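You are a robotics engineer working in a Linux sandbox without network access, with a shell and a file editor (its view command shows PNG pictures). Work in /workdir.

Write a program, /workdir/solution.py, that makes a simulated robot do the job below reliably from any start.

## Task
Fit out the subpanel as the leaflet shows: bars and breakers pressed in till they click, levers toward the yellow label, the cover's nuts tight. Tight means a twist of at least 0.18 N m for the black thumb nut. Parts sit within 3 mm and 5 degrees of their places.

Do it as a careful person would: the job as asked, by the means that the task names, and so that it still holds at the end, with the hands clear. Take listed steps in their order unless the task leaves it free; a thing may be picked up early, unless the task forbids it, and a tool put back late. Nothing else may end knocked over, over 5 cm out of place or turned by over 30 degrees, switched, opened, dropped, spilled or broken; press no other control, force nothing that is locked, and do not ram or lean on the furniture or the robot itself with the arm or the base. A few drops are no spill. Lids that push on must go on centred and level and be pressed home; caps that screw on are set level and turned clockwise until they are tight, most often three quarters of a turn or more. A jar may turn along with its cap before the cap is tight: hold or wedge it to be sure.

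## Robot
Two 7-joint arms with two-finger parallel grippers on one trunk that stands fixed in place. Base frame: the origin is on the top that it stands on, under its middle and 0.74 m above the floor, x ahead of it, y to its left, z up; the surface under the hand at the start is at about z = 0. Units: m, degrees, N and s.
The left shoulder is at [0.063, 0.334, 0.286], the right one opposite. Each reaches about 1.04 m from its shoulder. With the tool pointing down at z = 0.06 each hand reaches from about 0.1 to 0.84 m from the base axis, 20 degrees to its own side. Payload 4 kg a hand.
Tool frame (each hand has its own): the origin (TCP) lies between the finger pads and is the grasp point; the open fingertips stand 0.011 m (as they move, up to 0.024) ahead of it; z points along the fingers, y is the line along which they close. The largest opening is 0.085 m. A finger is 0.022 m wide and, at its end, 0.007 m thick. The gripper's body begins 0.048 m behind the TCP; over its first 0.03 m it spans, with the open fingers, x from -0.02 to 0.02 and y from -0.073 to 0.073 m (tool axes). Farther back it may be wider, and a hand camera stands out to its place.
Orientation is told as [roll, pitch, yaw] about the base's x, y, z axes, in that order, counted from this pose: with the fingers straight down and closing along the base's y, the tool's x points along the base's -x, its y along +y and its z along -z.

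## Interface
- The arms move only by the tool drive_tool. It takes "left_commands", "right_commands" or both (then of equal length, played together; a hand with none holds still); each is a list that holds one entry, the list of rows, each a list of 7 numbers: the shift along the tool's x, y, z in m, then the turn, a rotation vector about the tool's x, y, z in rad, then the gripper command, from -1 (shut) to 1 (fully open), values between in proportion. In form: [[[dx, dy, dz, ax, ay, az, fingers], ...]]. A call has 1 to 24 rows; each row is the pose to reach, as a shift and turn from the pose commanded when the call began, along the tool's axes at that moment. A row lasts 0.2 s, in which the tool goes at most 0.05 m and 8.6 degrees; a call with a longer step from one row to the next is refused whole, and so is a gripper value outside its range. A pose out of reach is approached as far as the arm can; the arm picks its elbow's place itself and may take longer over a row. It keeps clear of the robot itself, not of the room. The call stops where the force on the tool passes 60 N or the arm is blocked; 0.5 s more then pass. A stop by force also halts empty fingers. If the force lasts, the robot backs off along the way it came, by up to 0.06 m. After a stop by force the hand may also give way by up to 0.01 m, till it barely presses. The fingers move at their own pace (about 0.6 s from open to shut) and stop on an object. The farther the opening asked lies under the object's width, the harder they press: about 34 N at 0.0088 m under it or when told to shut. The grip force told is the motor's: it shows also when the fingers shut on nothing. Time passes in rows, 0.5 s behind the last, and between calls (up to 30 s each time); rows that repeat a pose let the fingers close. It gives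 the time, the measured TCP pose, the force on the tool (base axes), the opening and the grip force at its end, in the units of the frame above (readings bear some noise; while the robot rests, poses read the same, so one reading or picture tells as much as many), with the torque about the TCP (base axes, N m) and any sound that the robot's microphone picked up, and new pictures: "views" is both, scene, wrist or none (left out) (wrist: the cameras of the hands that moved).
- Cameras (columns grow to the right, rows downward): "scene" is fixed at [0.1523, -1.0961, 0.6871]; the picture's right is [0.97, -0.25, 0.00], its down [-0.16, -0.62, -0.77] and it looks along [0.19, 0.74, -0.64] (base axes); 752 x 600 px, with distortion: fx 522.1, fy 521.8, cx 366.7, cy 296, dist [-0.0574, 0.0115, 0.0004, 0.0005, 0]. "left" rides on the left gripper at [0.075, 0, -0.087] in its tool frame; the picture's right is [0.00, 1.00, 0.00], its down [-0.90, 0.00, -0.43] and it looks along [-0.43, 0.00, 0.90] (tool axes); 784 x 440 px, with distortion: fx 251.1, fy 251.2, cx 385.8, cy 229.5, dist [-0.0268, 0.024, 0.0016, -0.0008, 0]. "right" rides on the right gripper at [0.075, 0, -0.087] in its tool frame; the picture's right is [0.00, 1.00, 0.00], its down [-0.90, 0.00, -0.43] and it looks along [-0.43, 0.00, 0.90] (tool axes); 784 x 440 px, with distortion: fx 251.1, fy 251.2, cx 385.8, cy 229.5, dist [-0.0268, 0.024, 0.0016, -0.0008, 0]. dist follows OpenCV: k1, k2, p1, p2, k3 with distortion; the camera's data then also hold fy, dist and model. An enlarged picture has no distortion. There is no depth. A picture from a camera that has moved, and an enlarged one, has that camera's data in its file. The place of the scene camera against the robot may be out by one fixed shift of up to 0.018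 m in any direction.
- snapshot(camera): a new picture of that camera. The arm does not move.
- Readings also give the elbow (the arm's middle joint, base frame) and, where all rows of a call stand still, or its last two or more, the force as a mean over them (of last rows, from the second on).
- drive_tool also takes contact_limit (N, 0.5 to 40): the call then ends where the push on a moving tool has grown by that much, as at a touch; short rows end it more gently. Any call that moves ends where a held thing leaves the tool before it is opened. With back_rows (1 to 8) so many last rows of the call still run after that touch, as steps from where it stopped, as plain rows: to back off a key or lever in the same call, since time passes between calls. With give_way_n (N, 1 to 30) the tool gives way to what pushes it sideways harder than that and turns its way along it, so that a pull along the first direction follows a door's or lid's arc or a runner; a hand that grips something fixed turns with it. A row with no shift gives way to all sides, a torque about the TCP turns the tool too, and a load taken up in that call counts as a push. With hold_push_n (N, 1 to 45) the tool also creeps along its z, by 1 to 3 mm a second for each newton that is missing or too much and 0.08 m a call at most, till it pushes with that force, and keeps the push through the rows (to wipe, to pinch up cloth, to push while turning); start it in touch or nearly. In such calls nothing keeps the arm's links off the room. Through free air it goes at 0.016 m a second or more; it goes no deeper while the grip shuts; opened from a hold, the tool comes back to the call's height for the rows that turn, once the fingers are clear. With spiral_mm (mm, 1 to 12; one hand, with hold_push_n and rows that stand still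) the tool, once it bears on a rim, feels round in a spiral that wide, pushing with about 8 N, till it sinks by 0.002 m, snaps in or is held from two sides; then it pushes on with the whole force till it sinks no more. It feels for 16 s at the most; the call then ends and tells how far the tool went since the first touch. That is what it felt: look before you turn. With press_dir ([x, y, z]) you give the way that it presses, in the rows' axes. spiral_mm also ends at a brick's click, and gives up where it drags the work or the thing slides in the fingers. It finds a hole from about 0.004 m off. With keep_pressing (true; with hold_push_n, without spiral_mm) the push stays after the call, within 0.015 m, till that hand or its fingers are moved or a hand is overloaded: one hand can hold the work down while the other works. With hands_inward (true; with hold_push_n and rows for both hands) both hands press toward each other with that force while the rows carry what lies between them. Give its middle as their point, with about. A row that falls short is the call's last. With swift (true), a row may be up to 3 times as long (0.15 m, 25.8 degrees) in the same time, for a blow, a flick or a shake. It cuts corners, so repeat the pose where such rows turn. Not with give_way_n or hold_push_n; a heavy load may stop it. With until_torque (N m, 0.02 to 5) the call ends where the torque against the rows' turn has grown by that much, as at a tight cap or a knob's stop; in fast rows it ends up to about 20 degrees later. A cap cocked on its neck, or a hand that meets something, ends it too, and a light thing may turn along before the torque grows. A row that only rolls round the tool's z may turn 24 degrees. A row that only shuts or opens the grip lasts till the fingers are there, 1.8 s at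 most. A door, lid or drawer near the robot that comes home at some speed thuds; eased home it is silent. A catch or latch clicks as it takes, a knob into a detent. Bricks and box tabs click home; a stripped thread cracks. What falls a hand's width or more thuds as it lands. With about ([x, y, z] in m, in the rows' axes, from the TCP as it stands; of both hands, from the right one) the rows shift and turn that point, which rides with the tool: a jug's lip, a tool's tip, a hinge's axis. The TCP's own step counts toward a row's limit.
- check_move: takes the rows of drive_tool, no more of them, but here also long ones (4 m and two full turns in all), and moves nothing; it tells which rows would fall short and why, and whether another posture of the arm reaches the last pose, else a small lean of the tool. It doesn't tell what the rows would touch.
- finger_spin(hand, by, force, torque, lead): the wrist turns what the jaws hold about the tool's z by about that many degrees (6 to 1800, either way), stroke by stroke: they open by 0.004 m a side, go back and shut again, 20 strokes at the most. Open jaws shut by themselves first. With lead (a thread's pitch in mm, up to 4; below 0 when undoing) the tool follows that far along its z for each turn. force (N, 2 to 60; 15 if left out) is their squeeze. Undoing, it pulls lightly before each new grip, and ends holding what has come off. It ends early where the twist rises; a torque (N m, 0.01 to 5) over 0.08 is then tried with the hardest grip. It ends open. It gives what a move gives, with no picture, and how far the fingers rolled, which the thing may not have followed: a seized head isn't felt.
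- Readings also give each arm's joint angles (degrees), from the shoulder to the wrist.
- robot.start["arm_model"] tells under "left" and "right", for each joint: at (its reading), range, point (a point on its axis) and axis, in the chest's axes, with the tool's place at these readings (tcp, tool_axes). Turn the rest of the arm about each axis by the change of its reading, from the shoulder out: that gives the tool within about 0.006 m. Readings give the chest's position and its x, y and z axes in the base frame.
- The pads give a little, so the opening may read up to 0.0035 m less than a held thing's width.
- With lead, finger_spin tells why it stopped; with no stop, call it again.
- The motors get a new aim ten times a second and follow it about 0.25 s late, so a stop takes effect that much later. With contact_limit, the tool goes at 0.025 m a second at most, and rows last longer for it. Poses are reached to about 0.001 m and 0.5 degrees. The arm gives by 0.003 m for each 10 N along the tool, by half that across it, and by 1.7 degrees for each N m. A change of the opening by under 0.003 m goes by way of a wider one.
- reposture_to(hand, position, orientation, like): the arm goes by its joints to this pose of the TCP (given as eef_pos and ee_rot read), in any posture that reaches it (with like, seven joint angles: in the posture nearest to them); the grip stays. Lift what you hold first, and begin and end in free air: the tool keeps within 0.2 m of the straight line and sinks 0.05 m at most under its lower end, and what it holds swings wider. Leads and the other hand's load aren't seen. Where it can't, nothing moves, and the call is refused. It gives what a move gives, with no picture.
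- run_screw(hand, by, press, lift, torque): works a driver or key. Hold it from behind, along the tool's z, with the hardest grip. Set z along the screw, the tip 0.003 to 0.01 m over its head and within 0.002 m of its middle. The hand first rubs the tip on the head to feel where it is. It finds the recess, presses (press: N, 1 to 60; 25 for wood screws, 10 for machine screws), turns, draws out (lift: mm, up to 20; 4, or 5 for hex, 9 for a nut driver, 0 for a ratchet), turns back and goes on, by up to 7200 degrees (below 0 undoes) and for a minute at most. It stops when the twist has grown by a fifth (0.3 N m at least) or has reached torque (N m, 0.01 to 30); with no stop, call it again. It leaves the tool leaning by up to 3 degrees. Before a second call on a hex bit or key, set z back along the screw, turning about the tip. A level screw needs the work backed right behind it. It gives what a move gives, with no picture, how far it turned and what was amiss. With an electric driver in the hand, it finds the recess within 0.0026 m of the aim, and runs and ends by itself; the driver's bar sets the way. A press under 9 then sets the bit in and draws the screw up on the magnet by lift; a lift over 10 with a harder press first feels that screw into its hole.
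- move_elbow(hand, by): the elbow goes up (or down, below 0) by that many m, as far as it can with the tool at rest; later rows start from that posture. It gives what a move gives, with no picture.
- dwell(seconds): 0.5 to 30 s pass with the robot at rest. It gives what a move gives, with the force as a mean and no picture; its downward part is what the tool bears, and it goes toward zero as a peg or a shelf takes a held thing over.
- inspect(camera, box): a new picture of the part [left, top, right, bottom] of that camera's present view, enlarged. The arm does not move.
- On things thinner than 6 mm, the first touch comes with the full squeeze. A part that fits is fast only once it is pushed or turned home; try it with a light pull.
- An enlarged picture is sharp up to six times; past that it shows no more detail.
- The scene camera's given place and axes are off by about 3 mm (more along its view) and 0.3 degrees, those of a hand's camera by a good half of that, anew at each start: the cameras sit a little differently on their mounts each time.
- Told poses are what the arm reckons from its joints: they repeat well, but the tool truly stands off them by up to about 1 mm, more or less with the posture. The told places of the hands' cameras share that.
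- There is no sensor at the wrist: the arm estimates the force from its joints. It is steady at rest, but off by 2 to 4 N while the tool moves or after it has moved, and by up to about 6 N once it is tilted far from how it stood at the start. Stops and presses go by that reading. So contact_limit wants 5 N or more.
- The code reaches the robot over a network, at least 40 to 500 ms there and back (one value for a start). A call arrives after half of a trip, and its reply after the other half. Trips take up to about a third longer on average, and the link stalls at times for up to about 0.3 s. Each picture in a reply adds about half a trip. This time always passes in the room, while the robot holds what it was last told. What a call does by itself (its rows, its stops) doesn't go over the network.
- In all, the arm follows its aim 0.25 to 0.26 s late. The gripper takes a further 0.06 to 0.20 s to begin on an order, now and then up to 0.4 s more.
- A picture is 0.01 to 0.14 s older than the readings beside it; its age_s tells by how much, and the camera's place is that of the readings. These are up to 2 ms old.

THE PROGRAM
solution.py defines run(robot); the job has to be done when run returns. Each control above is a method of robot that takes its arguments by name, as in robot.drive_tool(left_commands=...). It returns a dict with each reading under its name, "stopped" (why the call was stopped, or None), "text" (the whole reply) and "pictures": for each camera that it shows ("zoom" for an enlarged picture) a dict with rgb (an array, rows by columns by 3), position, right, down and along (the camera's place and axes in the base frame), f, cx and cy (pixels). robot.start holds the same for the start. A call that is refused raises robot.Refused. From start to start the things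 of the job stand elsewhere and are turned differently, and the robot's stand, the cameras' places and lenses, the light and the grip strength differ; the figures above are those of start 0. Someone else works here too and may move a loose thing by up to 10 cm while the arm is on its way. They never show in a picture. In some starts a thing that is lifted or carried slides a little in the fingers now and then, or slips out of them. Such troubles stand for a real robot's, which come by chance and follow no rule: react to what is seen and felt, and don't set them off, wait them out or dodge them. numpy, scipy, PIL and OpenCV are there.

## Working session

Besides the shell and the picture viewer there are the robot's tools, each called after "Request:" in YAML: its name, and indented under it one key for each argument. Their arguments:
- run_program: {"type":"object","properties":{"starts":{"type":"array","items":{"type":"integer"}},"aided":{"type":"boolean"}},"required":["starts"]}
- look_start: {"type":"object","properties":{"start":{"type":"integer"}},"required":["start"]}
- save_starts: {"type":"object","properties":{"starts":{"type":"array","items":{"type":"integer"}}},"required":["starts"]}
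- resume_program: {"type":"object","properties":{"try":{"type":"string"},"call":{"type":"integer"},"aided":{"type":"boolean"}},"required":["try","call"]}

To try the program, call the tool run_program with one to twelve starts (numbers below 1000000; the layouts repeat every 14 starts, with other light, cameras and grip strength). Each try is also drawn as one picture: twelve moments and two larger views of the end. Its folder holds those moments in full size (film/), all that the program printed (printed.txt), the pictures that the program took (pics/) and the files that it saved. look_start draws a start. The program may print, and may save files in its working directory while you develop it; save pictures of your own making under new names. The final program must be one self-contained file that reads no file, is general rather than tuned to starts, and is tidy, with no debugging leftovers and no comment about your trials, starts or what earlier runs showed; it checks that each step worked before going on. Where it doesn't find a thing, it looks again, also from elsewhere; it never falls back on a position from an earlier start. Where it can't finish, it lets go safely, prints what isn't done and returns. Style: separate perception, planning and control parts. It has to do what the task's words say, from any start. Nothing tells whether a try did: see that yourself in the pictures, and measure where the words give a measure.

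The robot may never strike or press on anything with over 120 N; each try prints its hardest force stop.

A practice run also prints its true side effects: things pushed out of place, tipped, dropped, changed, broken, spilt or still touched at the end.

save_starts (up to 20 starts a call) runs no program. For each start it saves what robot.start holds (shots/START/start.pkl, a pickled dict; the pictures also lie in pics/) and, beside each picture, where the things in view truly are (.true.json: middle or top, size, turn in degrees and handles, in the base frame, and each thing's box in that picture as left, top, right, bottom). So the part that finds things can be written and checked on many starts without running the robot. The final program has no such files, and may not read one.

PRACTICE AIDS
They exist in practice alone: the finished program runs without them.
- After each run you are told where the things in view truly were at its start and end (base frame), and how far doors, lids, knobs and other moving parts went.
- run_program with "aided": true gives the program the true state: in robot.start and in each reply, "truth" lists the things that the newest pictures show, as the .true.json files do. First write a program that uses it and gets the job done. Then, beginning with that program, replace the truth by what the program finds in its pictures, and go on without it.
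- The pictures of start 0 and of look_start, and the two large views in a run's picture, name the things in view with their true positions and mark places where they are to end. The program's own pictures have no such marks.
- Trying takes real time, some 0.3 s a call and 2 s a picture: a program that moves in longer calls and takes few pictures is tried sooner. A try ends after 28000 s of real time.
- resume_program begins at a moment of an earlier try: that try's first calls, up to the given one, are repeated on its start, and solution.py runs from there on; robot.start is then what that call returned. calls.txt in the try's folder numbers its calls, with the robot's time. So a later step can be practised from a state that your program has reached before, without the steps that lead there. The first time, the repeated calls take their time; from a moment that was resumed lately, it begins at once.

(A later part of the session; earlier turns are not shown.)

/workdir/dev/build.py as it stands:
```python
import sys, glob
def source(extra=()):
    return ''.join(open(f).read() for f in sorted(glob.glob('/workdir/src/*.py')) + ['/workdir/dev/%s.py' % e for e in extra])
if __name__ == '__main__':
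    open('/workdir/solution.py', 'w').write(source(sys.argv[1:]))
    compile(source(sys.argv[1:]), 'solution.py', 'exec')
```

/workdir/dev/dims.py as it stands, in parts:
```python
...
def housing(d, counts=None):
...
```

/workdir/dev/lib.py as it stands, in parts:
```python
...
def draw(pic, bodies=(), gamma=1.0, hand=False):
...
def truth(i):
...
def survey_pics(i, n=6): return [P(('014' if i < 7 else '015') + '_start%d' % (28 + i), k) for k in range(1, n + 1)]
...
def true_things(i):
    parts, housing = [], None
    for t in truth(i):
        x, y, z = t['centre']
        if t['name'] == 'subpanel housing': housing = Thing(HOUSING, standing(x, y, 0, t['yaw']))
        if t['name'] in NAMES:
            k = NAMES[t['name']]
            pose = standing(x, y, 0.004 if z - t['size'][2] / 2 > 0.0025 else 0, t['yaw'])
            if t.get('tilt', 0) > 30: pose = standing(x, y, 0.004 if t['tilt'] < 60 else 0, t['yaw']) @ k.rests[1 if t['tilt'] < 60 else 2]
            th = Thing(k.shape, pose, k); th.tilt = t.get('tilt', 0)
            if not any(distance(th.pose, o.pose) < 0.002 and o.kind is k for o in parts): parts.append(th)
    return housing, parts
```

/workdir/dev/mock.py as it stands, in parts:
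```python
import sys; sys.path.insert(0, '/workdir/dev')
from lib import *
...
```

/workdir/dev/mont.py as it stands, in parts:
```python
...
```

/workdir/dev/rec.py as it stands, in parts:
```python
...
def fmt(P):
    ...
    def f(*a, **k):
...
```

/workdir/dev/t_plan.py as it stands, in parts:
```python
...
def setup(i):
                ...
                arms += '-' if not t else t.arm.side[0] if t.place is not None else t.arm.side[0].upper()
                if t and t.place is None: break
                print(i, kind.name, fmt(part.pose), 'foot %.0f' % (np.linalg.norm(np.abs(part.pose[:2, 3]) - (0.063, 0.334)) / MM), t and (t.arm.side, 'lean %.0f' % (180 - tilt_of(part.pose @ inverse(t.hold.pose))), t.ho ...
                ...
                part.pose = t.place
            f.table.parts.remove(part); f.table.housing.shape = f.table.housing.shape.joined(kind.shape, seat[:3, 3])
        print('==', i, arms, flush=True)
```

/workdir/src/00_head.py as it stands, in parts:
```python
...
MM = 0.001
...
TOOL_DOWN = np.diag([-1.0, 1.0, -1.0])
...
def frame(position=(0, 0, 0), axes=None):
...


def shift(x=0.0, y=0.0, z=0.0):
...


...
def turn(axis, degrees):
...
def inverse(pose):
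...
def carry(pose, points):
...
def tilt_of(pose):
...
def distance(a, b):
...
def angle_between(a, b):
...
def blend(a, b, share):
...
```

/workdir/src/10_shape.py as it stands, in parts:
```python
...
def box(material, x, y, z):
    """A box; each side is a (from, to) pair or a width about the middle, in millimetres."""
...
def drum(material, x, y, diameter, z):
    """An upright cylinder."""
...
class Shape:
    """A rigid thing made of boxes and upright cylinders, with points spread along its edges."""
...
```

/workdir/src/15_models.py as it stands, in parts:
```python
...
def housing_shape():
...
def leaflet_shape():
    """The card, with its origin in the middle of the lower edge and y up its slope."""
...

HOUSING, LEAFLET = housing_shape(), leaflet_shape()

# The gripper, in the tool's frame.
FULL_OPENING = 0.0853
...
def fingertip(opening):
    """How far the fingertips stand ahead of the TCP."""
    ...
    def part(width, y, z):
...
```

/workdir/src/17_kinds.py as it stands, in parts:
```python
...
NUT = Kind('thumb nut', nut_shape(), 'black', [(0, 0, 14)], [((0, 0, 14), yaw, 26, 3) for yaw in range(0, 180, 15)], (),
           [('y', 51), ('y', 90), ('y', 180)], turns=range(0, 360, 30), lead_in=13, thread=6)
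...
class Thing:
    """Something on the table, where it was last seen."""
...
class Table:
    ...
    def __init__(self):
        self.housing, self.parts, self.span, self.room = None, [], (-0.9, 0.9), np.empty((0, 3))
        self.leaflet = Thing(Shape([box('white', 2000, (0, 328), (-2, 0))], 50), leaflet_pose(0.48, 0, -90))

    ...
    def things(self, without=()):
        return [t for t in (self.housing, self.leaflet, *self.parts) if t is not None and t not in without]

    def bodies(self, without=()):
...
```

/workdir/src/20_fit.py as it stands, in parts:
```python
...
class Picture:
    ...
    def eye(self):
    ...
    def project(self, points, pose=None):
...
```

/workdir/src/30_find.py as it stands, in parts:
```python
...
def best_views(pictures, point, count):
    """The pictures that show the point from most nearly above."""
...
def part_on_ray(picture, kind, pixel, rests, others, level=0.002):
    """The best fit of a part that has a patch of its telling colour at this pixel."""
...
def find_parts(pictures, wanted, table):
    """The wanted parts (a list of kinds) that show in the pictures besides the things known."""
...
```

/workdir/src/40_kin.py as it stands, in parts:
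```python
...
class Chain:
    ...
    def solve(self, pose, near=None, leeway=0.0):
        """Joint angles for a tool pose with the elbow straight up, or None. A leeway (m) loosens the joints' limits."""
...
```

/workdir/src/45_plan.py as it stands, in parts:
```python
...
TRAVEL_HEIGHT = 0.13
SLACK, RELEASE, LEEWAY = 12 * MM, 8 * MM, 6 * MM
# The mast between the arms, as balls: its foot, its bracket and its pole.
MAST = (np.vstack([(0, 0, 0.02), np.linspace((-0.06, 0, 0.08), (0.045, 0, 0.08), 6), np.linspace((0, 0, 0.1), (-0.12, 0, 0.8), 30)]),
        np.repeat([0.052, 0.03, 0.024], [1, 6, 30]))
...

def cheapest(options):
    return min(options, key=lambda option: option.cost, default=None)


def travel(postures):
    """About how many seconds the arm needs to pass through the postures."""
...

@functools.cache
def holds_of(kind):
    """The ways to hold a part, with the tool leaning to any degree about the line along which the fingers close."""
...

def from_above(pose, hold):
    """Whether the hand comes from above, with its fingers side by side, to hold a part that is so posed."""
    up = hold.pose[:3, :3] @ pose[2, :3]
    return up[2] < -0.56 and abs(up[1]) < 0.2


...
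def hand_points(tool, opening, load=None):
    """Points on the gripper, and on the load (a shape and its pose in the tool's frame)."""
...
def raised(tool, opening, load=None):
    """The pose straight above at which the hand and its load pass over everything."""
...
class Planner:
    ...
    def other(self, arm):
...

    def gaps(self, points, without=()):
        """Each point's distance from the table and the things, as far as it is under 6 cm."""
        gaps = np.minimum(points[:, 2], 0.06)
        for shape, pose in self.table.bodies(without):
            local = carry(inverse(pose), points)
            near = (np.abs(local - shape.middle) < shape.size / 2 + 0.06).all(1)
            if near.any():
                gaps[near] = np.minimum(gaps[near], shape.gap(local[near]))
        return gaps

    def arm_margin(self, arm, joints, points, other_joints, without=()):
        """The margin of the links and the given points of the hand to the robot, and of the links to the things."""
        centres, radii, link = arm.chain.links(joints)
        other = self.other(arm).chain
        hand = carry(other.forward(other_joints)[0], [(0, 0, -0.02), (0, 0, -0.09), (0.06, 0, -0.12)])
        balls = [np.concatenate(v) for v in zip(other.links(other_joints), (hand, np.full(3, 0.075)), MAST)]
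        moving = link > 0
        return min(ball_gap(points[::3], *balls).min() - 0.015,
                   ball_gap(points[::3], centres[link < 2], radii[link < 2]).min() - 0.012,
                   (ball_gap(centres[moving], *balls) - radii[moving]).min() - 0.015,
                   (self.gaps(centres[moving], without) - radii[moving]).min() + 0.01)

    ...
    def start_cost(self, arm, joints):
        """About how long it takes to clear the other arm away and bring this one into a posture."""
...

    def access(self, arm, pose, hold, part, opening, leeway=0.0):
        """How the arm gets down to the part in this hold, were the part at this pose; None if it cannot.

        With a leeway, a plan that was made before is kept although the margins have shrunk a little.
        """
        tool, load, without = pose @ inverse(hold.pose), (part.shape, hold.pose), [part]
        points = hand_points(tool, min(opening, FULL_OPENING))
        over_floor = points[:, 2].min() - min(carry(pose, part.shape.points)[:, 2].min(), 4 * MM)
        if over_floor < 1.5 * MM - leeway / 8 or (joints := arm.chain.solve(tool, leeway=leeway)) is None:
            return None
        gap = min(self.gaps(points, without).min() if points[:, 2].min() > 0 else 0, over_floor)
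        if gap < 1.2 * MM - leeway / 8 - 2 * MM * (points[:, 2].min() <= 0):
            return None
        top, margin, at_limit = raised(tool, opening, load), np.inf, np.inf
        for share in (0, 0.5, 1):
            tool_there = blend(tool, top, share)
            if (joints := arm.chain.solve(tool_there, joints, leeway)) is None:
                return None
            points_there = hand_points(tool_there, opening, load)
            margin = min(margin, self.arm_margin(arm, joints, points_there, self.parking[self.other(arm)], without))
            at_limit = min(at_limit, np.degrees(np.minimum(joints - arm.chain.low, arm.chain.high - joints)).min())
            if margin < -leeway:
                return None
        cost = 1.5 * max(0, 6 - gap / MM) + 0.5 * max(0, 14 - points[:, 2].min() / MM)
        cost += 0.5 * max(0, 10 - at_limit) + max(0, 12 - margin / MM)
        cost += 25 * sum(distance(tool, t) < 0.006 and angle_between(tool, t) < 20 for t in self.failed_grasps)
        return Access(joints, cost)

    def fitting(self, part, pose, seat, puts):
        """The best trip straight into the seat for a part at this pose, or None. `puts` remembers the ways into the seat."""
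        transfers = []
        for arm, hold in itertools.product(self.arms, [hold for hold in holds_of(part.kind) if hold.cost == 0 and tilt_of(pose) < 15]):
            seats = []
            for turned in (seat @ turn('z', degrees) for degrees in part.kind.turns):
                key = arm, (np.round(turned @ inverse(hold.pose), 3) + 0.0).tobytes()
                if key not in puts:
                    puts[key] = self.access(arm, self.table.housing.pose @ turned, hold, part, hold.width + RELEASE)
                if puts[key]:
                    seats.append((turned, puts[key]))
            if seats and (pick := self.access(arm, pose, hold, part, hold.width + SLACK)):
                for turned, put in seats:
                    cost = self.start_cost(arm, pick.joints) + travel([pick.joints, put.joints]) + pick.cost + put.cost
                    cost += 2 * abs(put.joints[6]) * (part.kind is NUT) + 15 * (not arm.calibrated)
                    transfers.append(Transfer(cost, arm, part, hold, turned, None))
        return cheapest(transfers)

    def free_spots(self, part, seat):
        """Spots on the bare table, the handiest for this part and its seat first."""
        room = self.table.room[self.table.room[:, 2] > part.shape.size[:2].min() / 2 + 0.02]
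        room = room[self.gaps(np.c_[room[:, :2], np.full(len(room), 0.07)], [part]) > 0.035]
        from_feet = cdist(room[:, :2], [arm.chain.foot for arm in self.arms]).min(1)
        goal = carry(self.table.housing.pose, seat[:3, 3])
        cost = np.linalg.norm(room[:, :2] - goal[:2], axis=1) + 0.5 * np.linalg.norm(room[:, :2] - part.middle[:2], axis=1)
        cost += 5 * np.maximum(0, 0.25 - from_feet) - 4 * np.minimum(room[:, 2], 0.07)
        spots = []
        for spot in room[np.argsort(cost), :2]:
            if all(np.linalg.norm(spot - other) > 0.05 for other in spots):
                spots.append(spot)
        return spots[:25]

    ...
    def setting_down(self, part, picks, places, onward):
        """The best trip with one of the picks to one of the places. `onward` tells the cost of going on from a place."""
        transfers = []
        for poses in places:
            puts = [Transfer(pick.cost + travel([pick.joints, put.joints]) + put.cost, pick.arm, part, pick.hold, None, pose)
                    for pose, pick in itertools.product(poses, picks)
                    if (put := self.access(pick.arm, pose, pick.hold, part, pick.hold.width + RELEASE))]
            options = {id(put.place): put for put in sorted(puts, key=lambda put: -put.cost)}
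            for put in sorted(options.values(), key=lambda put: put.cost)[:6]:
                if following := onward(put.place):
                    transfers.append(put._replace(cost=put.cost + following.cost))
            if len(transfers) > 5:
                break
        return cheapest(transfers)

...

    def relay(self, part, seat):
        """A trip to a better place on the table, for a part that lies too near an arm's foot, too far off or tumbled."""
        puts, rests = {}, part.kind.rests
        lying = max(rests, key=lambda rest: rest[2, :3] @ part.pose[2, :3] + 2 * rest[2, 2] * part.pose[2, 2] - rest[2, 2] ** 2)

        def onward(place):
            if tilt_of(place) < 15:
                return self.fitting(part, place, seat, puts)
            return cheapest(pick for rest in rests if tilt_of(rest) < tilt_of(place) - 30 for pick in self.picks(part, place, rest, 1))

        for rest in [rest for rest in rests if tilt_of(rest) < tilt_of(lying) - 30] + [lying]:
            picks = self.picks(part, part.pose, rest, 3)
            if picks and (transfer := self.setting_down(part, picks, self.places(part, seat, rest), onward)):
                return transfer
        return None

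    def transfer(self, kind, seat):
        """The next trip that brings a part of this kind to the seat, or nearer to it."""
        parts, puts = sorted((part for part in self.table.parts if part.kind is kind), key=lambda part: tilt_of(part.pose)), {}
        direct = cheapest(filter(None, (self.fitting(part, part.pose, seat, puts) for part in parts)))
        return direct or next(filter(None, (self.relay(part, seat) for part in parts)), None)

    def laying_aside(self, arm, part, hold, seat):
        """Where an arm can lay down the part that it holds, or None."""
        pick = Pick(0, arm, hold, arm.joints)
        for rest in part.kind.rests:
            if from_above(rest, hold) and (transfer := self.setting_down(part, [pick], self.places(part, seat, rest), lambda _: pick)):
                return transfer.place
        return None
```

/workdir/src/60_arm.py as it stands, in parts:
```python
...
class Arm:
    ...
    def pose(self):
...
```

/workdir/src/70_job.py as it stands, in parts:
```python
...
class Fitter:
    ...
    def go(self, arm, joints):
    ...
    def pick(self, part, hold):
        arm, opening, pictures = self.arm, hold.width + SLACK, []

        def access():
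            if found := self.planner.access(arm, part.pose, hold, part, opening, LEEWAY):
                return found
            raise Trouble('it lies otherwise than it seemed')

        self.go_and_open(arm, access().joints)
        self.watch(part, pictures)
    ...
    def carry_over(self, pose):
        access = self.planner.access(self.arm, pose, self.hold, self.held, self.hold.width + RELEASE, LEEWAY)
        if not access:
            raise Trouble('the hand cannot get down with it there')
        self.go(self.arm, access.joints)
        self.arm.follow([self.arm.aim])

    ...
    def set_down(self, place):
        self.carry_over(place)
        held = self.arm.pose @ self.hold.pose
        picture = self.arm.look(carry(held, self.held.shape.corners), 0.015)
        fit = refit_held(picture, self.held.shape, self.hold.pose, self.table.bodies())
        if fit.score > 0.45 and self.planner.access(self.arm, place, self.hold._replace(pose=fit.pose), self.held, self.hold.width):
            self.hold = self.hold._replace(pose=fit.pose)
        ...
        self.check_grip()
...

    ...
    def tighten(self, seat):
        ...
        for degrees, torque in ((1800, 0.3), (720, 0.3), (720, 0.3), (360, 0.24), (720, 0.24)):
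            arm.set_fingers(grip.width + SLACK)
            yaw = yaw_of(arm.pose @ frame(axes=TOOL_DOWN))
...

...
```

View /tmp/a.png

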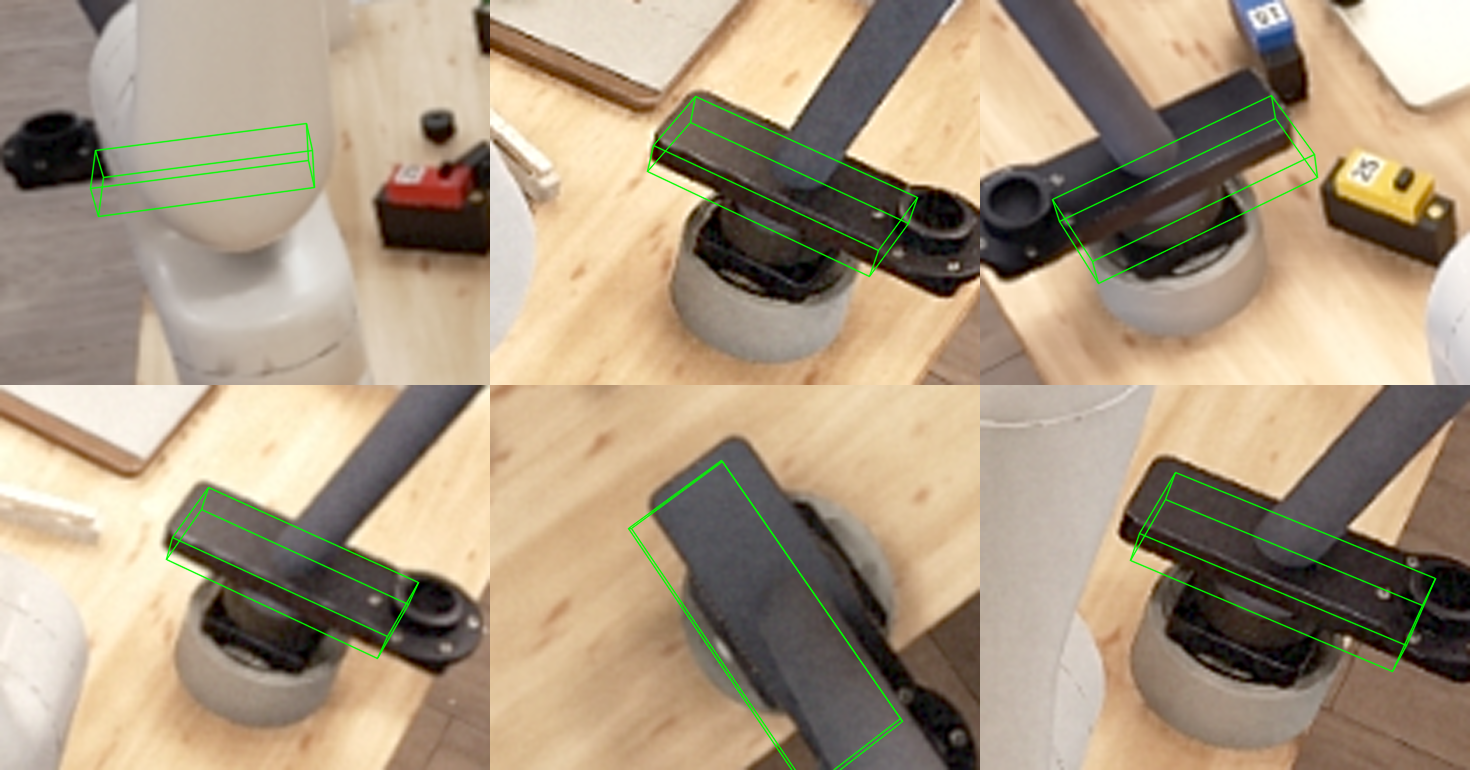

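```bash
cd /workdir; cp -r src /tmp/src_bak1; python3 - <<'E'
import re
def sub(f, a, b, n=1):
    s=open(f).read(); assert s.count(a)>=1, (f,a); open(f,'w').write(s.replace(a,b) if n==0 else s.replace(a,b,n))
m='src/15_models.py'; k='src/17_kinds.py'; p='src/45_plan.py'; j='src/70_job.py'
sub(m,"HOUSING, LEAFLET = housing_shape(), leaflet_shape()\n","HOUSING, LEAFLET = housing_shape(), leaflet_shape()\nMAST_FOOT = Shape([drum('grey', 0, 0, 104, (0, 60)), box('black', (-110, 76), 52, (0, 106))], 20)\n")
sub(k,"        self.leaflet = Thing(Shape([box('white', 2000","        self.mast = Thing(MAST_FOOT, np.eye(4))\n        self.leaflet = Thing(Shape([box('white', 2000")
sub(k,"(self.housing, self.leaflet, *self.parts)","(self.housing, self.leaflet, self.mast, *self.parts)")
s=open(p).read()
a=s.index("SLACK, RELEASE"); b=s.index("def cheapest")
s=s[:a]+'''# How much wider than a part the fingers open to take it (the first that there is room for), and to let it go.
SLACKS, RELEASE = (12 * MM, 8 * MM, 5 * MM), 8 * MM
LEEWAY = 6 * MM
FITTING_LEANS = (0, 7.5, 15, 22.5)
# The mast's pole between the arms, as balls.
POLE = (np.linspace((0, 0, 0.1), (-0.12, 0, 0.8), 30), np.full(30, 0.024))

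# A part's pose in the tool's frame, its width between the pads, the tool's lean, and whether the hold serves for fitting.
Hold = collections.namedtuple('Hold', 'pose width cost lean fits')
# The posture from which a hand can come straight down to a pose with its fingers so far open, and a cost for tightness.
Access = collections.namedtuple('Access', 'joints opening cost')
# One trip of a part: to a `seat` in the housing's frame, or else to a `place` on the table.
Transfer = collections.namedtuple('Transfer', 'cost arm part hold seat place')
Pick = collections.namedtuple('Pick', 'cost arm hold joints')
WayIn = collections.namedtuple('WayIn', 'arm hold seat access')
# Strokes that turn a nut clockwise by `arc` degrees from the yaw `first` in its seat; `joints` is the posture above that.
Strokes = collections.namedtuple('Strokes', 'cost arm hold first arc joints')
View = collections.namedtuple('View', 'arm joints yaw offset')


'''+s[b:]
a=s.index("@functools.cache\ndef holds_of"); b=s.index("def from_above")
s=s[:a]+'''def hold_for(grip, lean, less=0.0):
    """The hold with the tool leaning about the line along which the fingers close, and drawn back by `less`."""
    tool = frame(grip.centre) @ turn('z', grip.yaw) @ turn('y', lean) @ frame(axes=TOOL_DOWN)
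    return Hold(inverse(tool @ shift(z=grip.bite - less - fingertip(grip.width))), grip.width, abs(lean) / 5 + less / MM, abs(lean), False)


@functools.cache
def holds_of(kind):
    """All the ways to hold a part, the plainest first."""
    holds = []
    for (number, grip), lean in itertools.product(enumerate(kind.grips + kind.spare_grips), np.arange(-135, 136, 7.5)):
        spare, corner = number >= len(kind.grips), 9 * MM * np.abs([math.sin(math.radians(lean)), math.cos(math.radians(lean))]).min()
        fits = not spare and abs(lean) in FITTING_LEANS
        for less in np.arange(0, min(grip.bite + corner, 10 * MM) + 0.01 * MM, 2.5 * MM):
            hold = hold_for(grip, lean, less)
            points = hand_points(inverse(hold.pose), grip.width + 2 * MM)
            if kind.shape.gap(points[np.linalg.norm(points - kind.shape.middle, axis=1) < kind.shape.radius + 0.02]).min() > 0:
                holds += [hold._replace(pose=turn('z', flip) @ hold.pose, cost=hold.cost + spare, fits=fits) for flip in (0, 180)]
                fits = False
    return sorted(holds, key=lambda hold: hold.cost)


'''+s[b:]
s=s.replace("(hand, np.full(3, 0.075)), MAST)","(hand, np.full(3, 0.075)), POLE)")
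a=s.index("    def access("); b=s.index("    def free_spots")
s=s[:a]+'''    def access(self, arm, pose, hold, part, slacks=(RELEASE,), leeway=0.0):
        """How the arm gets down to the part in this hold, were the part at this pose; None if it cannot.

        With a leeway, a plan that was made before is kept although the margins have shrunk a little.
        """
        tool, load, without = pose @ inverse(hold.pose), (part.shape, hold.pose), [part]
        if (joints := arm.chain.solve(tool, leeway=leeway)) is None:
            return None
        floor = min(carry(pose, part.shape.points)[:, 2].min(), 4 * MM)

        def clearance(slack):
            points = hand_points(tool, min(hold.width + slack, FULL_OPENING))
            return min(self.gaps(points, without, floor).min(), slack / 2)

        slack = max(slacks, key=clearance)
        opening, gap = min(hold.width + slack, FULL_OPENING), clearance(slack)
        if gap < 1.2 * MM - leeway / 8:
            return None
        top, margin, at_limit = raised(tool, opening, load), np.inf, np.inf
        for share in (0, 0.5, 1):
            tool_there = blend(tool, top, share)
            if (joints := arm.chain.solve(tool_there, joints, leeway)) is None:
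                return None
            points = hand_points(tool_there, opening, load)
            margin = min(margin, self.arm_margin(arm, joints, points, self.parking[self.other(arm)], without))
            at_limit = min(at_limit, np.degrees(np.minimum(joints - arm.chain.low, arm.chain.high - joints)).min())
            if margin < -leeway:
                return None
        cost = 2 * max(0, slacks[0] / 2 - gap) / MM + 0.5 * max(0, 14 - hand_points(tool, opening)[:, 2].min() / MM)
        cost += 0.5 * max(0, 10 - at_limit) + max(0, 12 - margin / MM)
        cost += 25 * sum(distance(tool, t) < 0.006 and angle_between(tool, t) < 20 for t in self.failed_grasps)
        return Access(joints, opening, cost)

    def ways_in(self, part, seat):
        """The ways to bring a part into the seat. The tool leans only as far as it must to have room."""
        ways, known = [], {}
        for lean in FITTING_LEANS:
            holds = [hold for hold in holds_of(part.kind) if hold.fits and hold.lean == lean]
            for arm, hold, degrees in itertools.product(self.arms, holds, part.kind.turns):
                turned = seat @ turn('z', degrees)
                key = arm, (np.round(turned @ inverse(hold.pose), 3) + 0.0).tobytes()
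                if key not in known:
                    known[key] = self.access(arm, self.table.housing.pose @ turned, hold, part)
                if known[key]:
                    ways.append(WayIn(arm, hold, turned, known[key]))
            if any(way.access.cost < 7 for way in ways):
                break
        return ways

    def fitting(self, part, pose, ways):
        """The best trip straight into the seat by one of these ways, for a part at this pose; or None."""
        transfers = []
        for _, group in itertools.groupby(ways if tilt_of(pose) < 15 else (), lambda way: (way.arm, id(way.hold))):
            group = list(group)
            if pick := self.access(group[0].arm, pose, group[0].hold, part, SLACKS):
                for arm, hold, seat, put in group:
                    cost = self.start_cost(arm, pick.joints) + travel([pick.joints, put.joints]) + pick.cost + 2 * put.cost
                    transfers.append(Transfer(cost + hold.cost + 15 * (not arm.calibrated), arm, part, hold, seat, None))
        return cheapest(transfers)

    def strokes(self, seat):
        """The best strokes for running a nut down at this seat, or None."""
        nut, options = Thing(NUT.shape, self.table.housing.pose @ seat, NUT), []
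        for arm, lean in itertools.product(self.arms, {sign * lean for lean in FITTING_LEANS for sign in (1, -1)}):
            hold = hold_for(NUT.grips[0], lean)
            free = [self.access(arm, nut.pose @ turn('z', -15 * i), hold, nut, SLACKS[:1]) for i in range(24)] * 2
            for first, count in itertools.product(range(24), range(4, 14)):
                arc = free[first:first + count]
                if all(arc) and np.abs(np.diff([access.joints for access in arc], axis=0)).max() < 1:
                    cost = 15 * (not arm.calibrated) + self.start_cost(arm, arc[0].joints) + 4 * max(access.cost for access in arc)
                    options.append(Strokes(cost + 600 / (count - 1) + 5 * hold.lean, arm, hold, -15 * first, 15 * (count - 1), arc[0].joints))
        return cheapest(options)

'''+s[b:]
s=s.replace('''    def gaps(self, points, without=()):
        """Each point's distance from the table and the things, as far as it is under 6 cm."""
        gaps = np.minimum(points[:, 2], 0.06)''','''    def gaps(self, points, without=(), floor=0.0):
        """Each point's distance from the floor's level and the things, as far as it is under 6 cm."""
        gaps = np.minimum(points[:, 2] - floor, 0.06)''')
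s=s.replace("self.access(pick.arm, pose, pick.hold, part, pick.hold.width + RELEASE)","self.access(pick.arm, pose, pick.hold, part)")
s=s.replace("self.access(arm, pose, hold, part, hold.width + SLACK)","self.access(arm, pose, hold, part, SLACKS)")
s=s.replace("def relay(self, part, seat):","def relay(self, part, seat, ways):").replace("puts, rests = {}, part.kind.rests","rests = part.kind.rests").replace("self.fitting(part, place, seat, puts)","self.fitting(part, place, ways)")
a=s.index("        parts, puts = sorted("); b=s.index("    def laying_aside")
s=s[:a]+'''        parts = sorted((part for part in self.table.parts if part.kind is kind), key=lambda part: tilt_of(part.pose))
        ways = self.ways_in(parts[0], seat) if parts else []
        direct = cheapest(filter(None, (self.fitting(part, part.pose, ways) for part in parts)))
        return direct or next(filter(None, (self.relay(part, seat, ways) for part in parts if ways)), None)

'''+s[b:]
open(p,'w').write(s)
sub(j,"arm, opening, pictures = self.arm, hold.width + SLACK, []","arm, pictures = self.arm, []")
sub(j,"hold, part, opening, LEEWAY)","hold, part, SLACKS, LEEWAY)")
sub(j,"        access()\n        grasp, arm.opening = part.pose @ inverse(hold.pose), min(opening, FULL_OPENING)","        grasp, opening = part.pose @ inverse(hold.pose), access().opening\n        arm.opening = opening")
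sub(j,"self.held, self.hold.width + RELEASE, LEEWAY)","self.held, leeway=LEEWAY)",0)
sub(j,"self.held, self.hold.width):","self.held, leeway=LEEWAY):")
sub(j,"grip.width + SLACK)","grip.width + SLACKS[0])")
sub('dev/t_plan.py',"            f.table.parts.remove(part); f.table.housing","            if kind is NUT: t0 = time.time(); s = pl.strokes(seat); print(i, 'strokes', s and (s.arm.side, s.hold.lean, s.first, s.arc, round(s.cost)), '%.1fs' % (time.time() - t0))\n            f.table.parts.remove(part); f.table.housing")
sub('dev/t_plan.py',"if t and t.place is None: break","if t and t.place is None and t.hold.lean: print(i, kind.name, 'fits leaning', t.hold.lean, round(t.cost))\n                if t and t.place is None: break")
E
cd dev; (OMP_NUM_THREADS=1 python3 -W ignore t_plan.py 2 0 1 3 5 6 7 > /tmp/p2.txt 2>&1 &) ; OMP_NUM_THREADS=1 python3 -W ignore t_plan.py 4 8 9 10 11 12 13; sleep 15; cat /tmp/p2.txt
```

```text
[644, 644, 1004, 1028, 1028, 1028, 632, 192, 2832] 2.752255916595459
4 white bar [269.0 -397.0 0.0 | 0.00 0.00 -170.00] foot 215 ('right', 'lean 8', np.float64(1.5), '[356.0 -396.0 0.0 | 0.00 0.00 180.00]', 34) 1.9s
4 yellow breaker [113.0 -47.0 0.0 | 0.00 0.00 32.00] foot 291 ('right', 'lean 0', np.float64(1.0), '[194.0 -63.0 0.0 | 0.00 0.00 120.00]', 51) 3.1s
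4 grommet [88.0 218.0 0.0 | 0.00 0.00 24.00] foot 119 ('right', 'lean 8', np.float64(1.5), '[131.0 -72.0 0.0 | 0.00 0.00 150.00]', 63) 1.7s
4 grommet fits leaning 7.5 46
4 strokes ('right', 0, -300, 180, 60) 5.6s
4 thumb nut fits leaning 15.0 40
4 strokes ('left', 15, -300, 90, 223) 2.3s
== 4 RrRRRRRLLrLRrLRRL
8 red breaker [158.0 365.0 0.0 | 0.00 0.00 123.00] foot 100 ('left', 'lean 30', np.float64(7.0), '[365.0 305.0 0.0 | 0.00 0.00 90.00]', 40) 4.6s
8 grommet [229.0 645.0 0.0 | 0.00 0.00 60.00] foot 353 ('left', 'lean 0', np.float64(0.0), '[158.0 -46.0 0.0 | 0.00 0.00 150.00]', 46) 3.0s
8 strokes ('left', 0, -90, 180, 54) 5.3s
8 thumb nut [99.0 474.0 0.0 | 0.00 0.00 -76.00] foot 145 ('left', 'lean 22', np.float64(4.5), '[401.0 305.0 0.0 | 0.00 0.00 -60.00]', 30) 14.9s
8 strokes ('left', 0, -45, 180, 52) 5.4s
== 8 LLLLLLlLLLlRLLLlL
9 green breaker [131.0 480.0 0.0 | 0.00 0.00 55.00] foot 161 ('left', 'lean 15', np.float64(4.0), '[212.0 80.0 0.0 | 0.00 0.00 -90.00]', 30) 1.3s
9 grommet [235.0 437.0 4.0 | 0.00 0.00 -26.00] foot 200 ('left', 'lean 8', np.float64(1.5), '[302.0 -46.0 0.0 | 0.00 0.00 -60.00]', 23) 2.3s
9 strokes ('left', 0, -315, 180, 60) 4.2s
9 thumb nut [139.0 328.0 0.0 | 0.00 0.00 54.00] foot 76 ('right', 'lean 23', np.float64(4.5), '[482.0 -55.0 0.0 | 0.00 0.00 30.00]', 42) 14.9s
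9 strokes ('left', 0, 0, 180, 53) 5.7s
== 9 LLlLLLLLRLLlLLLrL
10 strokes ('right', 0, -255, 180, 60) 2.9s
10 strokes ('right', 0, -210, 180, 60) 5.7s
== 10 RRRRRRRLRRRRRL
11 red breaker [175.0 411.0 0.0 | 0.00 0.00 128.00] foot 136 ('left', 'lean 23', np.float64(5.5), '[419.0 314.0 0.0 | 0.00 0.00 90.00]', 30) 2.5s
11 grommet [218.0 643.0 0.0 | 0.00 0.00 -29.00] foot 346 ('left', 'lean 8', np.float64(1.5), '[95.0 80.0 0.0 | 0.00 0.00 -150.00]', 48) 2.2s
11 grommet [295.0 342.0 0.0 | 0.00 0.00 -32.00] foot 232 ('left', 'lean 8', np.float64(1.5), '[491.0 314.0 0.0 | 0.00 0.00 0.00]', 16) 3.6s
11 thumb nut [186.0 482.0 0.0 | 0.00 0.00 -19.00] foot 192 ('left', 'lean 15', np.float64(3.0), '[131.0 -1.0 0.0 | 0.00 0.00 -60.00]', 34) 10.0s
11 strokes ('left', 0, -180, 180, 61) 5.5s
11 thumb nut [149.0 338.0 0.0 | 0.00 0.00 32.00] foot 86 ('left', 'lean 30', np.float64(6.0), '[428.0 305.0 0.0 | 0.00 0.00 90.00]', 35) 28.4s
11 strokes ('left', 0, -135, 180, 54) 5.0s
== 11 LLLLLLlLLLlRlLLlLlL
12 green bar [144.0 452.0 0.0 | 0.00 0.00 144.00] foot 143 ('right', 'lean 37', np.float64(10.0), '[194.0 62.0 0.0 | 0.00 0.00 -90.00]', 45) 1.8s
12 grommet [206.0 316.0 0.0 | 0.00 0.00 -96.00] foot 144 ('right', 'lean 0', np.float64(0.0), '[203.0 125.0 0.0 | 0.00 0.00 -90.00]', 25) 2.8s
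12 strokes ('left', 0, -300, 180, 62) 4.1s
12 thumb nut [39.0 455.0 0.0 | 0.00 0.00 -27.00] foot 123 ('left', 'lean 22', np.float64(4.5), '[374.0 -64.0 0.0 | 0.00 0.00 -90.00]', 38) 9.3s
12 strokes ('left', 0, -330, 180, 54) 5.8s
== 12 rLLLLLLLLLrLRLLlL
13 green bar [157.0 425.0 0.0 | 0.00 0.00 -8.00] foot 131 ('left', 'lean 30', np.float64(8.5), '[329.0 196.0 0.0 | 0.00 0.00 0.00]', 37) 1.9s
13 blue breaker [139.0 254.0 0.0 | 0.00 0.00 8.00] foot 110 ('right', 'lean 15', np.float64(4.0), '[410.0 7.0 0.0 | 0.00 0.00 -30.00]', 33) 3.5s
13 strokes ('left', 0, 0, 180, 62) 5.0s
13 strokes ('left', 0, 0, 180, 54) 5.4s
== 13 lLRLLLLLrLLLLLLL
[644, 644, 1004, 1028, 1028, 1028, 632, 192, 2832] 2.7768754959106445
2 green breaker [152.0 417.0 0.0 | 0.00 0.00 169.00] foot 122 ('left', 'lean 30', np.float64(7.0), '[401.0 -1.0 0.0 | 0.00 0.00 180.00]', 32) 1.8s
2 grommet [160.0 658.0 0.0 | 0.00 0.00 -124.00] foot 338 ('left', 'lean 8', np.float64(1.5), '[113.0 80.0 0.0 | 0.00 0.00 30.00]', 46) 1.1s
2 strokes ('left', 0, -225, 180, 54) 4.3s
2 thumb nut [384.9 336.9 13.1 | 16.00 90.00 0.00] foot 322 None 5.6s
2 strokes ('left', 0, -270, 180, 56) 5.6s
== 2 LLlLLLLLLLLlRLL-
0 strokes ('right', 0, -60, 180, 74) 4.8s
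0 strokes ('right', 0, -90, 180, 60) 2.8s
== 0 RRRRRRRRRRRRRR
1 strokes ('left', 0, -75, 180, 54) 5.7s
1 strokes ('left', 0, -45, 180, 52) 5.5s
== 1 LLLLLLLRLLLLLL
3 red breaker [239.0 470.0 4.0 | 0.00 0.00 37.00] foot 222 ('left', 'lean 8', np.float64(1.5), '[167.0 103.0 0.0 | 0.00 0.00 -90.00]', 30) 1.4s
3 blue breaker [96.0 521.0 0.0 | 0.00 0.00 68.00] foot 190 ('left', 'lean 8', np.float64(1.5), '[167.0 103.0 0.0 | 0.00 0.00 -90.00]', 35) 1.3s
3 grommet [126.0 213.0 0.0 | 0.00 0.00 173.00] foot 136 ('right', 'lean 0', np.float64(1.0), '[167.0 103.0 0.0 | 0.00 0.00 -150.00]', 29) 2.2s
3 strokes ('left', 0, -60, 180, 73) 3.5s
3 thumb nut [153.0 413.0 0.0 | 0.00 0.00 159.00] foot 120 ('left', 'lean 23', np.float64(4.5), '[293.0 -23.0 0.0 | 0.00 0.00 150.00]', 38) 13.0s
3 strokes ('left', 0, -90, 180, 57) 6.0s
== 3 LLLLLLlLlLLLrLLLlL
5 blue breaker [101.0 513.0 0.0 | 0.00 0.00 177.00] foot 183 ('left', 'lean 15', np.float64(4.0), '[221.0 76.0 0.0 | 0.00 0.00 0.00]', 36) 1.6s
5 grommet [93.0 249.0 0.0 | 0.00 0.00 30.00] foot 90 ('left', 'lean 30', np.float64(6.0), '[212.0 130.0 0.0 | 0.00 0.00 -30.00]', 45) 2.2s
5 grommet [105.0 418.0 0.0 | 0.00 0.00 146.00] foot 94 ('left', 'lean 30', np.float64(6.0), '[221.0 67.0 0.0 | 0.00 0.00 60.00]', 37) 2.9s
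5 strokes ('left', 0, 0, 180, 71) 3.4s
5 strokes ('left', 0, -15, 180, 53) 5.8s
== 5 LLLLLLLlLLlLlLLLL
6 green bar [165.0 371.0 0.0 | 0.00 0.00 80.00] foot 109 ('left', 'lean 37', np.float64(10.0), '[257.0 170.0 0.0 | 0.00 0.00 -90.00]', 43) 2.4s
6 strokes ('left', 0, -315, 180, 53) 4.5s
6 strokes ('left', 0, 0, 180, 53) 5.8s
== 6 lLLLLLLLLLLLLRR
7 green breaker [142.0 519.0 0.0 | 0.00 0.00 76.00] foot 201 ('left', 'lean 15', np.float64(4.0), '[365.0 305.0 0.0 | 0.00 0.00 -90.00]', 25) 2.0s
7 grommet [157.0 337.0 0.0 | 0.00 0.00 112.00] foot 94 ('left', 'lean 30', np.float64(6.0), '[311.0 296.0 0.0 | 0.00 0.00 120.00]', 39) 4.5s
7 thumb nut [137.0 441.0 0.0 | 0.00 0.00 -26.00] foot 130 ('left', 'lean 22', np.float64(4.5), '[374.0 305.0 0.0 | 0.00 0.00 -30.00]', 31) 11.6s
7 strokes ('left', 0, 0, 180, 55) 5.4s
7 thumb nut [245.7 453.9 9.4 | 0.00 51.00 -134.00] foot 218 ('left', 'lean 9', np.float64(12.0), '[174.1 -68.9 5.4 | 0.00 51.00 -150.00]', 54) 7.5s
7 thumb nut [174.1 -68.9 5.4 | 0.00 51.00 -150.00] foot 287 ('left', 'lean 28', np.float64(4.5), '[167.0 -73.0 0.0 | 0.00 0.00 -120.00]', 34) 11.3s
7 strokes ('left', 0, -45, 180, 57) 5.2s
== 7 LLlLLLLLLLLlLLlLllL
```

```bash
cd /workdir/dev; cat > /tmp/d5.py <<'E'
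import sys; sys.path.insert(0,'/workdir/dev')
from t_plan import *
m,f=setup(2); pl=f.planner
part=[p for p in f.table.parts if p.kind is NUT and tilt_of(p.pose)>30][0]
for h in [h for h in holds_of(NUT) if from_above(part.pose,h) and (part.pose@inverse(h.pose))[0,0]<0][:60:3]:
    T=part.pose@inverse(h.pose); pts=hand_points(T,h.width+5*MM)
    g=sorted((round(t.shape.gap(carry(inverse(t.pose),pts)).min()/MM,1), t.kind.name if t.kind else 'h') for t in f.table.things([part]))[:2]
    print(h.cost, fmt(T), g, '%.1f'%(pts[:,2].min()/MM))
ps=survey_pics(2)
found=find_parts(ps,[NUT,NUT],type('T',(),dict(bodies=lambda s:[(t.shape,t.pose) for t in f.table.things() if t.kind is not NUT],holds=f.table.holds,span=f.table.span))())
for t in found: print(fmt(t.pose),t.score)
p=best_views(ps,part.middle,1)[0]; c=p.project(part.middle).astype(int)
im=draw(p,[(part.shape,part.pose)]); im0=p.rgb[...,::-1]
cut=lambda im: cv2.resize(im[max(c[1]-60,0):c[1]+60,c[0]-60:c[0]+60],(600,600),interpolation=cv2.INTER_CUBIC)
cv2.imwrite('/tmp/a.png',cv2.hconcat([cut(im0),cut(im)]))
E
OMP_NUM_THREADS=1 python3 -W ignore /tmp/d5.py
```

```text
7.5 [414.4 328.4 25.9 | -180.00 -52.50 164.00] [(np.float64(-5.9), 'h'), (np.float64(23.3), 'blue breaker')] 2.7
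10.5 [410.7 329.5 29.7 | 180.00 -37.50 164.00] [(np.float64(-2.0), 'h'), (np.float64(22.0), 'blue breaker')] 4.3
12.5 [418.2 327.3 28.9 | -180.00 -52.50 164.00] [(np.float64(-5.8), 'h'), (np.float64(25.1), 'blue breaker')] 5.8
14.0 [416.1 328.0 31.5 | -180.00 -45.00 164.00] [(np.float64(-1.9), 'h'), (np.float64(24.2), 'blue breaker')] 7.0
15.0 [420.1 326.8 30.4 | -180.00 -52.50 164.00] [(np.float64(-7.1), 'h'), (np.float64(25.8), 'blue breaker')] 7.3
16.5 [401.0 332.3 33.9 | -180.00 -7.50 164.00] [(np.float64(-1.9), 'h'), (np.float64(29.0), 'blue breaker')] 9.0
17.5 [404.2 331.4 35.8 | 180.00 -15.00 164.00] [(np.float64(-1.7), 'h'), (np.float64(27.6), 'blue breaker')] 10.1
18.5 [407.9 330.3 37.1 | -180.00 -22.50 164.00] [(np.float64(-2.0), 'h'), (np.float64(25.8), 'blue breaker')] 11.0
19.5 [412.1 329.1 37.8 | 180.00 -30.00 164.00] [(np.float64(-1.9), 'h'), (np.float64(25.5), 'blue breaker')] 11.8
21.0 [393.1 334.5 33.4 | 180.00 15.00 164.00] [(np.float64(0.5), 'h'), (np.float64(28.4), 'red breaker')] 7.7
23.5 [392.5 334.7 35.8 | 180.00 15.00 164.00] [(np.float64(0.8), 'h'), (np.float64(28.8), 'red breaker')] 10.1
25.5 [386.1 336.6 29.7 | -180.00 37.50 164.00] [(np.float64(5.1), 'h'), (np.float64(12.3), 'red breaker')] 4.3
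27.0 [384.1 337.1 27.9 | -180.00 45.00 164.00] [(np.float64(4.1), 'red breaker'), (np.float64(5.4), 'h')] 3.4
29.0 [385.9 336.6 35.6 | 180.00 30.00 164.00] [(np.float64(6.4), 'h'), (np.float64(17.1), 'red breaker')] 9.6
31.5 [384.7 337.0 37.8 | 180.00 30.00 164.00] [(np.float64(7.9), 'h'), (np.float64(17.0), 'red breaker')] 11.8
34.5 [379.0 338.6 33.2 | -180.00 45.00 164.00] [(np.float64(2.9), 'red breaker'), (np.float64(8.5), 'h')] 8.7
[387.8 409.1 2.1 | -0.00 0.00 14.60] 0.9397991405195868
[395.2 342.1 15.0 | 0.05 90.00 -105.91] 0.8167605045940358
```

View /tmp/a.png

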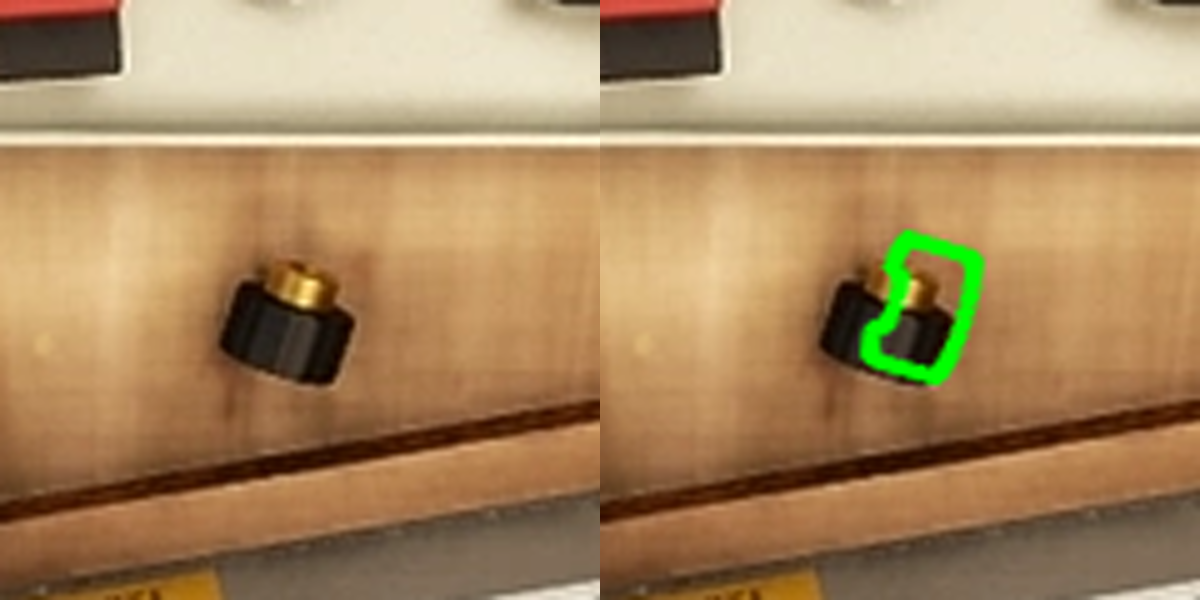

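```bash
cd /workdir/dev; sed -i "s/0.004 if t\['tilt'\] < 60 else 0, t\['yaw'\]) @ k.rests/0.004 if t['tilt'] < 60 else 0, t['yaw'] - 90 * (t['tilt'] > 60)) @ k.rests/" lib.py; OMP_NUM_THREADS=1 python3 -W ignore t_plan.py 2; cat > /tmp/d5.py <<'E'
import sys; sys.path.insert(0,'/workdir/dev')
from t_plan import *
m,f=setup(7); pl=f.planner
part=[p for p in f.table.parts if p.kind is NUT and tilt_of(p.pose)>30][0]
ps=survey_pics(7); ims=[]
print([t for t in truth(7) if t.get('tilt',0)>30])
others=f.table.bodies([part])
for p in best_views(ps,part.middle,3):
    c=p.project(part.middle)
    fits=[part_on_ray(p,NUT,c,[r],others) for r in NUT.rests]
    print([(fmt(t.pose),round(t.score,2)) for t in fits]); c=c.astype(int)
    im=draw(p,[(part.shape,fits[1].pose)],0.6); im0=draw(p,[],0.6)
    cut=lambda im: cv2.resize(im[max(c[1]-30,0):c[1]+30,c[0]-30:c[0]+30],(360,360),interpolation=cv2.INTER_CUBIC)
    ims.append(cv2.vconcat([cut(im0),cut(im)]))
cv2.imwrite('/tmp/a.png',cv2.hconcat(ims))
E
OMP_NUM_THREADS=1 python3 -W ignore /tmp/d5.py
```

```text
[644, 644, 1004, 1028, 1028, 1028, 632, 192, 2832] 2.675050735473633
2 green breaker [152.0 417.0 0.0 | 0.00 0.00 169.00] foot 122 ('left', 'lean 30', np.float64(7.0), '[401.0 -1.0 0.0 | 0.00 0.00 180.00]', 32) 1.6s
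2 grommet [160.0 658.0 0.0 | 0.00 0.00 -124.00] foot 338 ('left', 'lean 8', np.float64(1.5), '[113.0 80.0 0.0 | 0.00 0.00 30.00]', 46) 1.1s
2 strokes ('left', 0, -225, 180, 54) 4.0s
2 thumb nut [397.9 344.1 13.0 | 106.00 90.00 0.00] foot 335 ('left', 'lean 0', np.float64(18.0), '[300.1 -14.9 5.4 | 0.00 51.00 -150.00]', 58) 16.1s
2 thumb nut [300.1 -14.9 5.4 | 0.00 51.00 -150.00] foot 398 ('left', 'lean 51', np.float64(0.0), '[293.0 -19.0 0.0 | 0.00 0.00 -90.00]', 25) 8.2s
2 strokes ('left', 0, -270, 180, 56) 5.4s
== 2 LLlLLLLLLLLlRLLllL
[{'name': 'black thumb nut', 'centre': [0.24, 0.448, 0.016], 'size': [0.027, 0.026, 0.021], 'yaw': -134.0, 'tilt': 51, 'foot_top_z': [-0.004, 0.035], 'box': [648, 49, 685, 78]}]
[('[243.4 447.7 2.1 | 0.00 -0.00 14.60]', 0.88), ('[232.8 444.4 7.0 | 0.00 51.00 19.38]', 0.95), ('[231.1 456.2 15.1 | 0.04 90.00 -34.58]', 0.6), ('[241.7 448.0 23.3 | 180.00 0.00 174.60]', 0.65)]
[('[243.9 448.1 2.0 | -0.00 0.00 -5.40]', 0.92), ('[233.1 444.3 7.0 | -0.00 51.00 15.32]', 0.95), ('[241.1 433.3 15.3 | -0.01 90.00 79.93]', 0.94), ('[242.4 443.4 23.1 | -180.00 0.00 174.60]', 0.68)]
```

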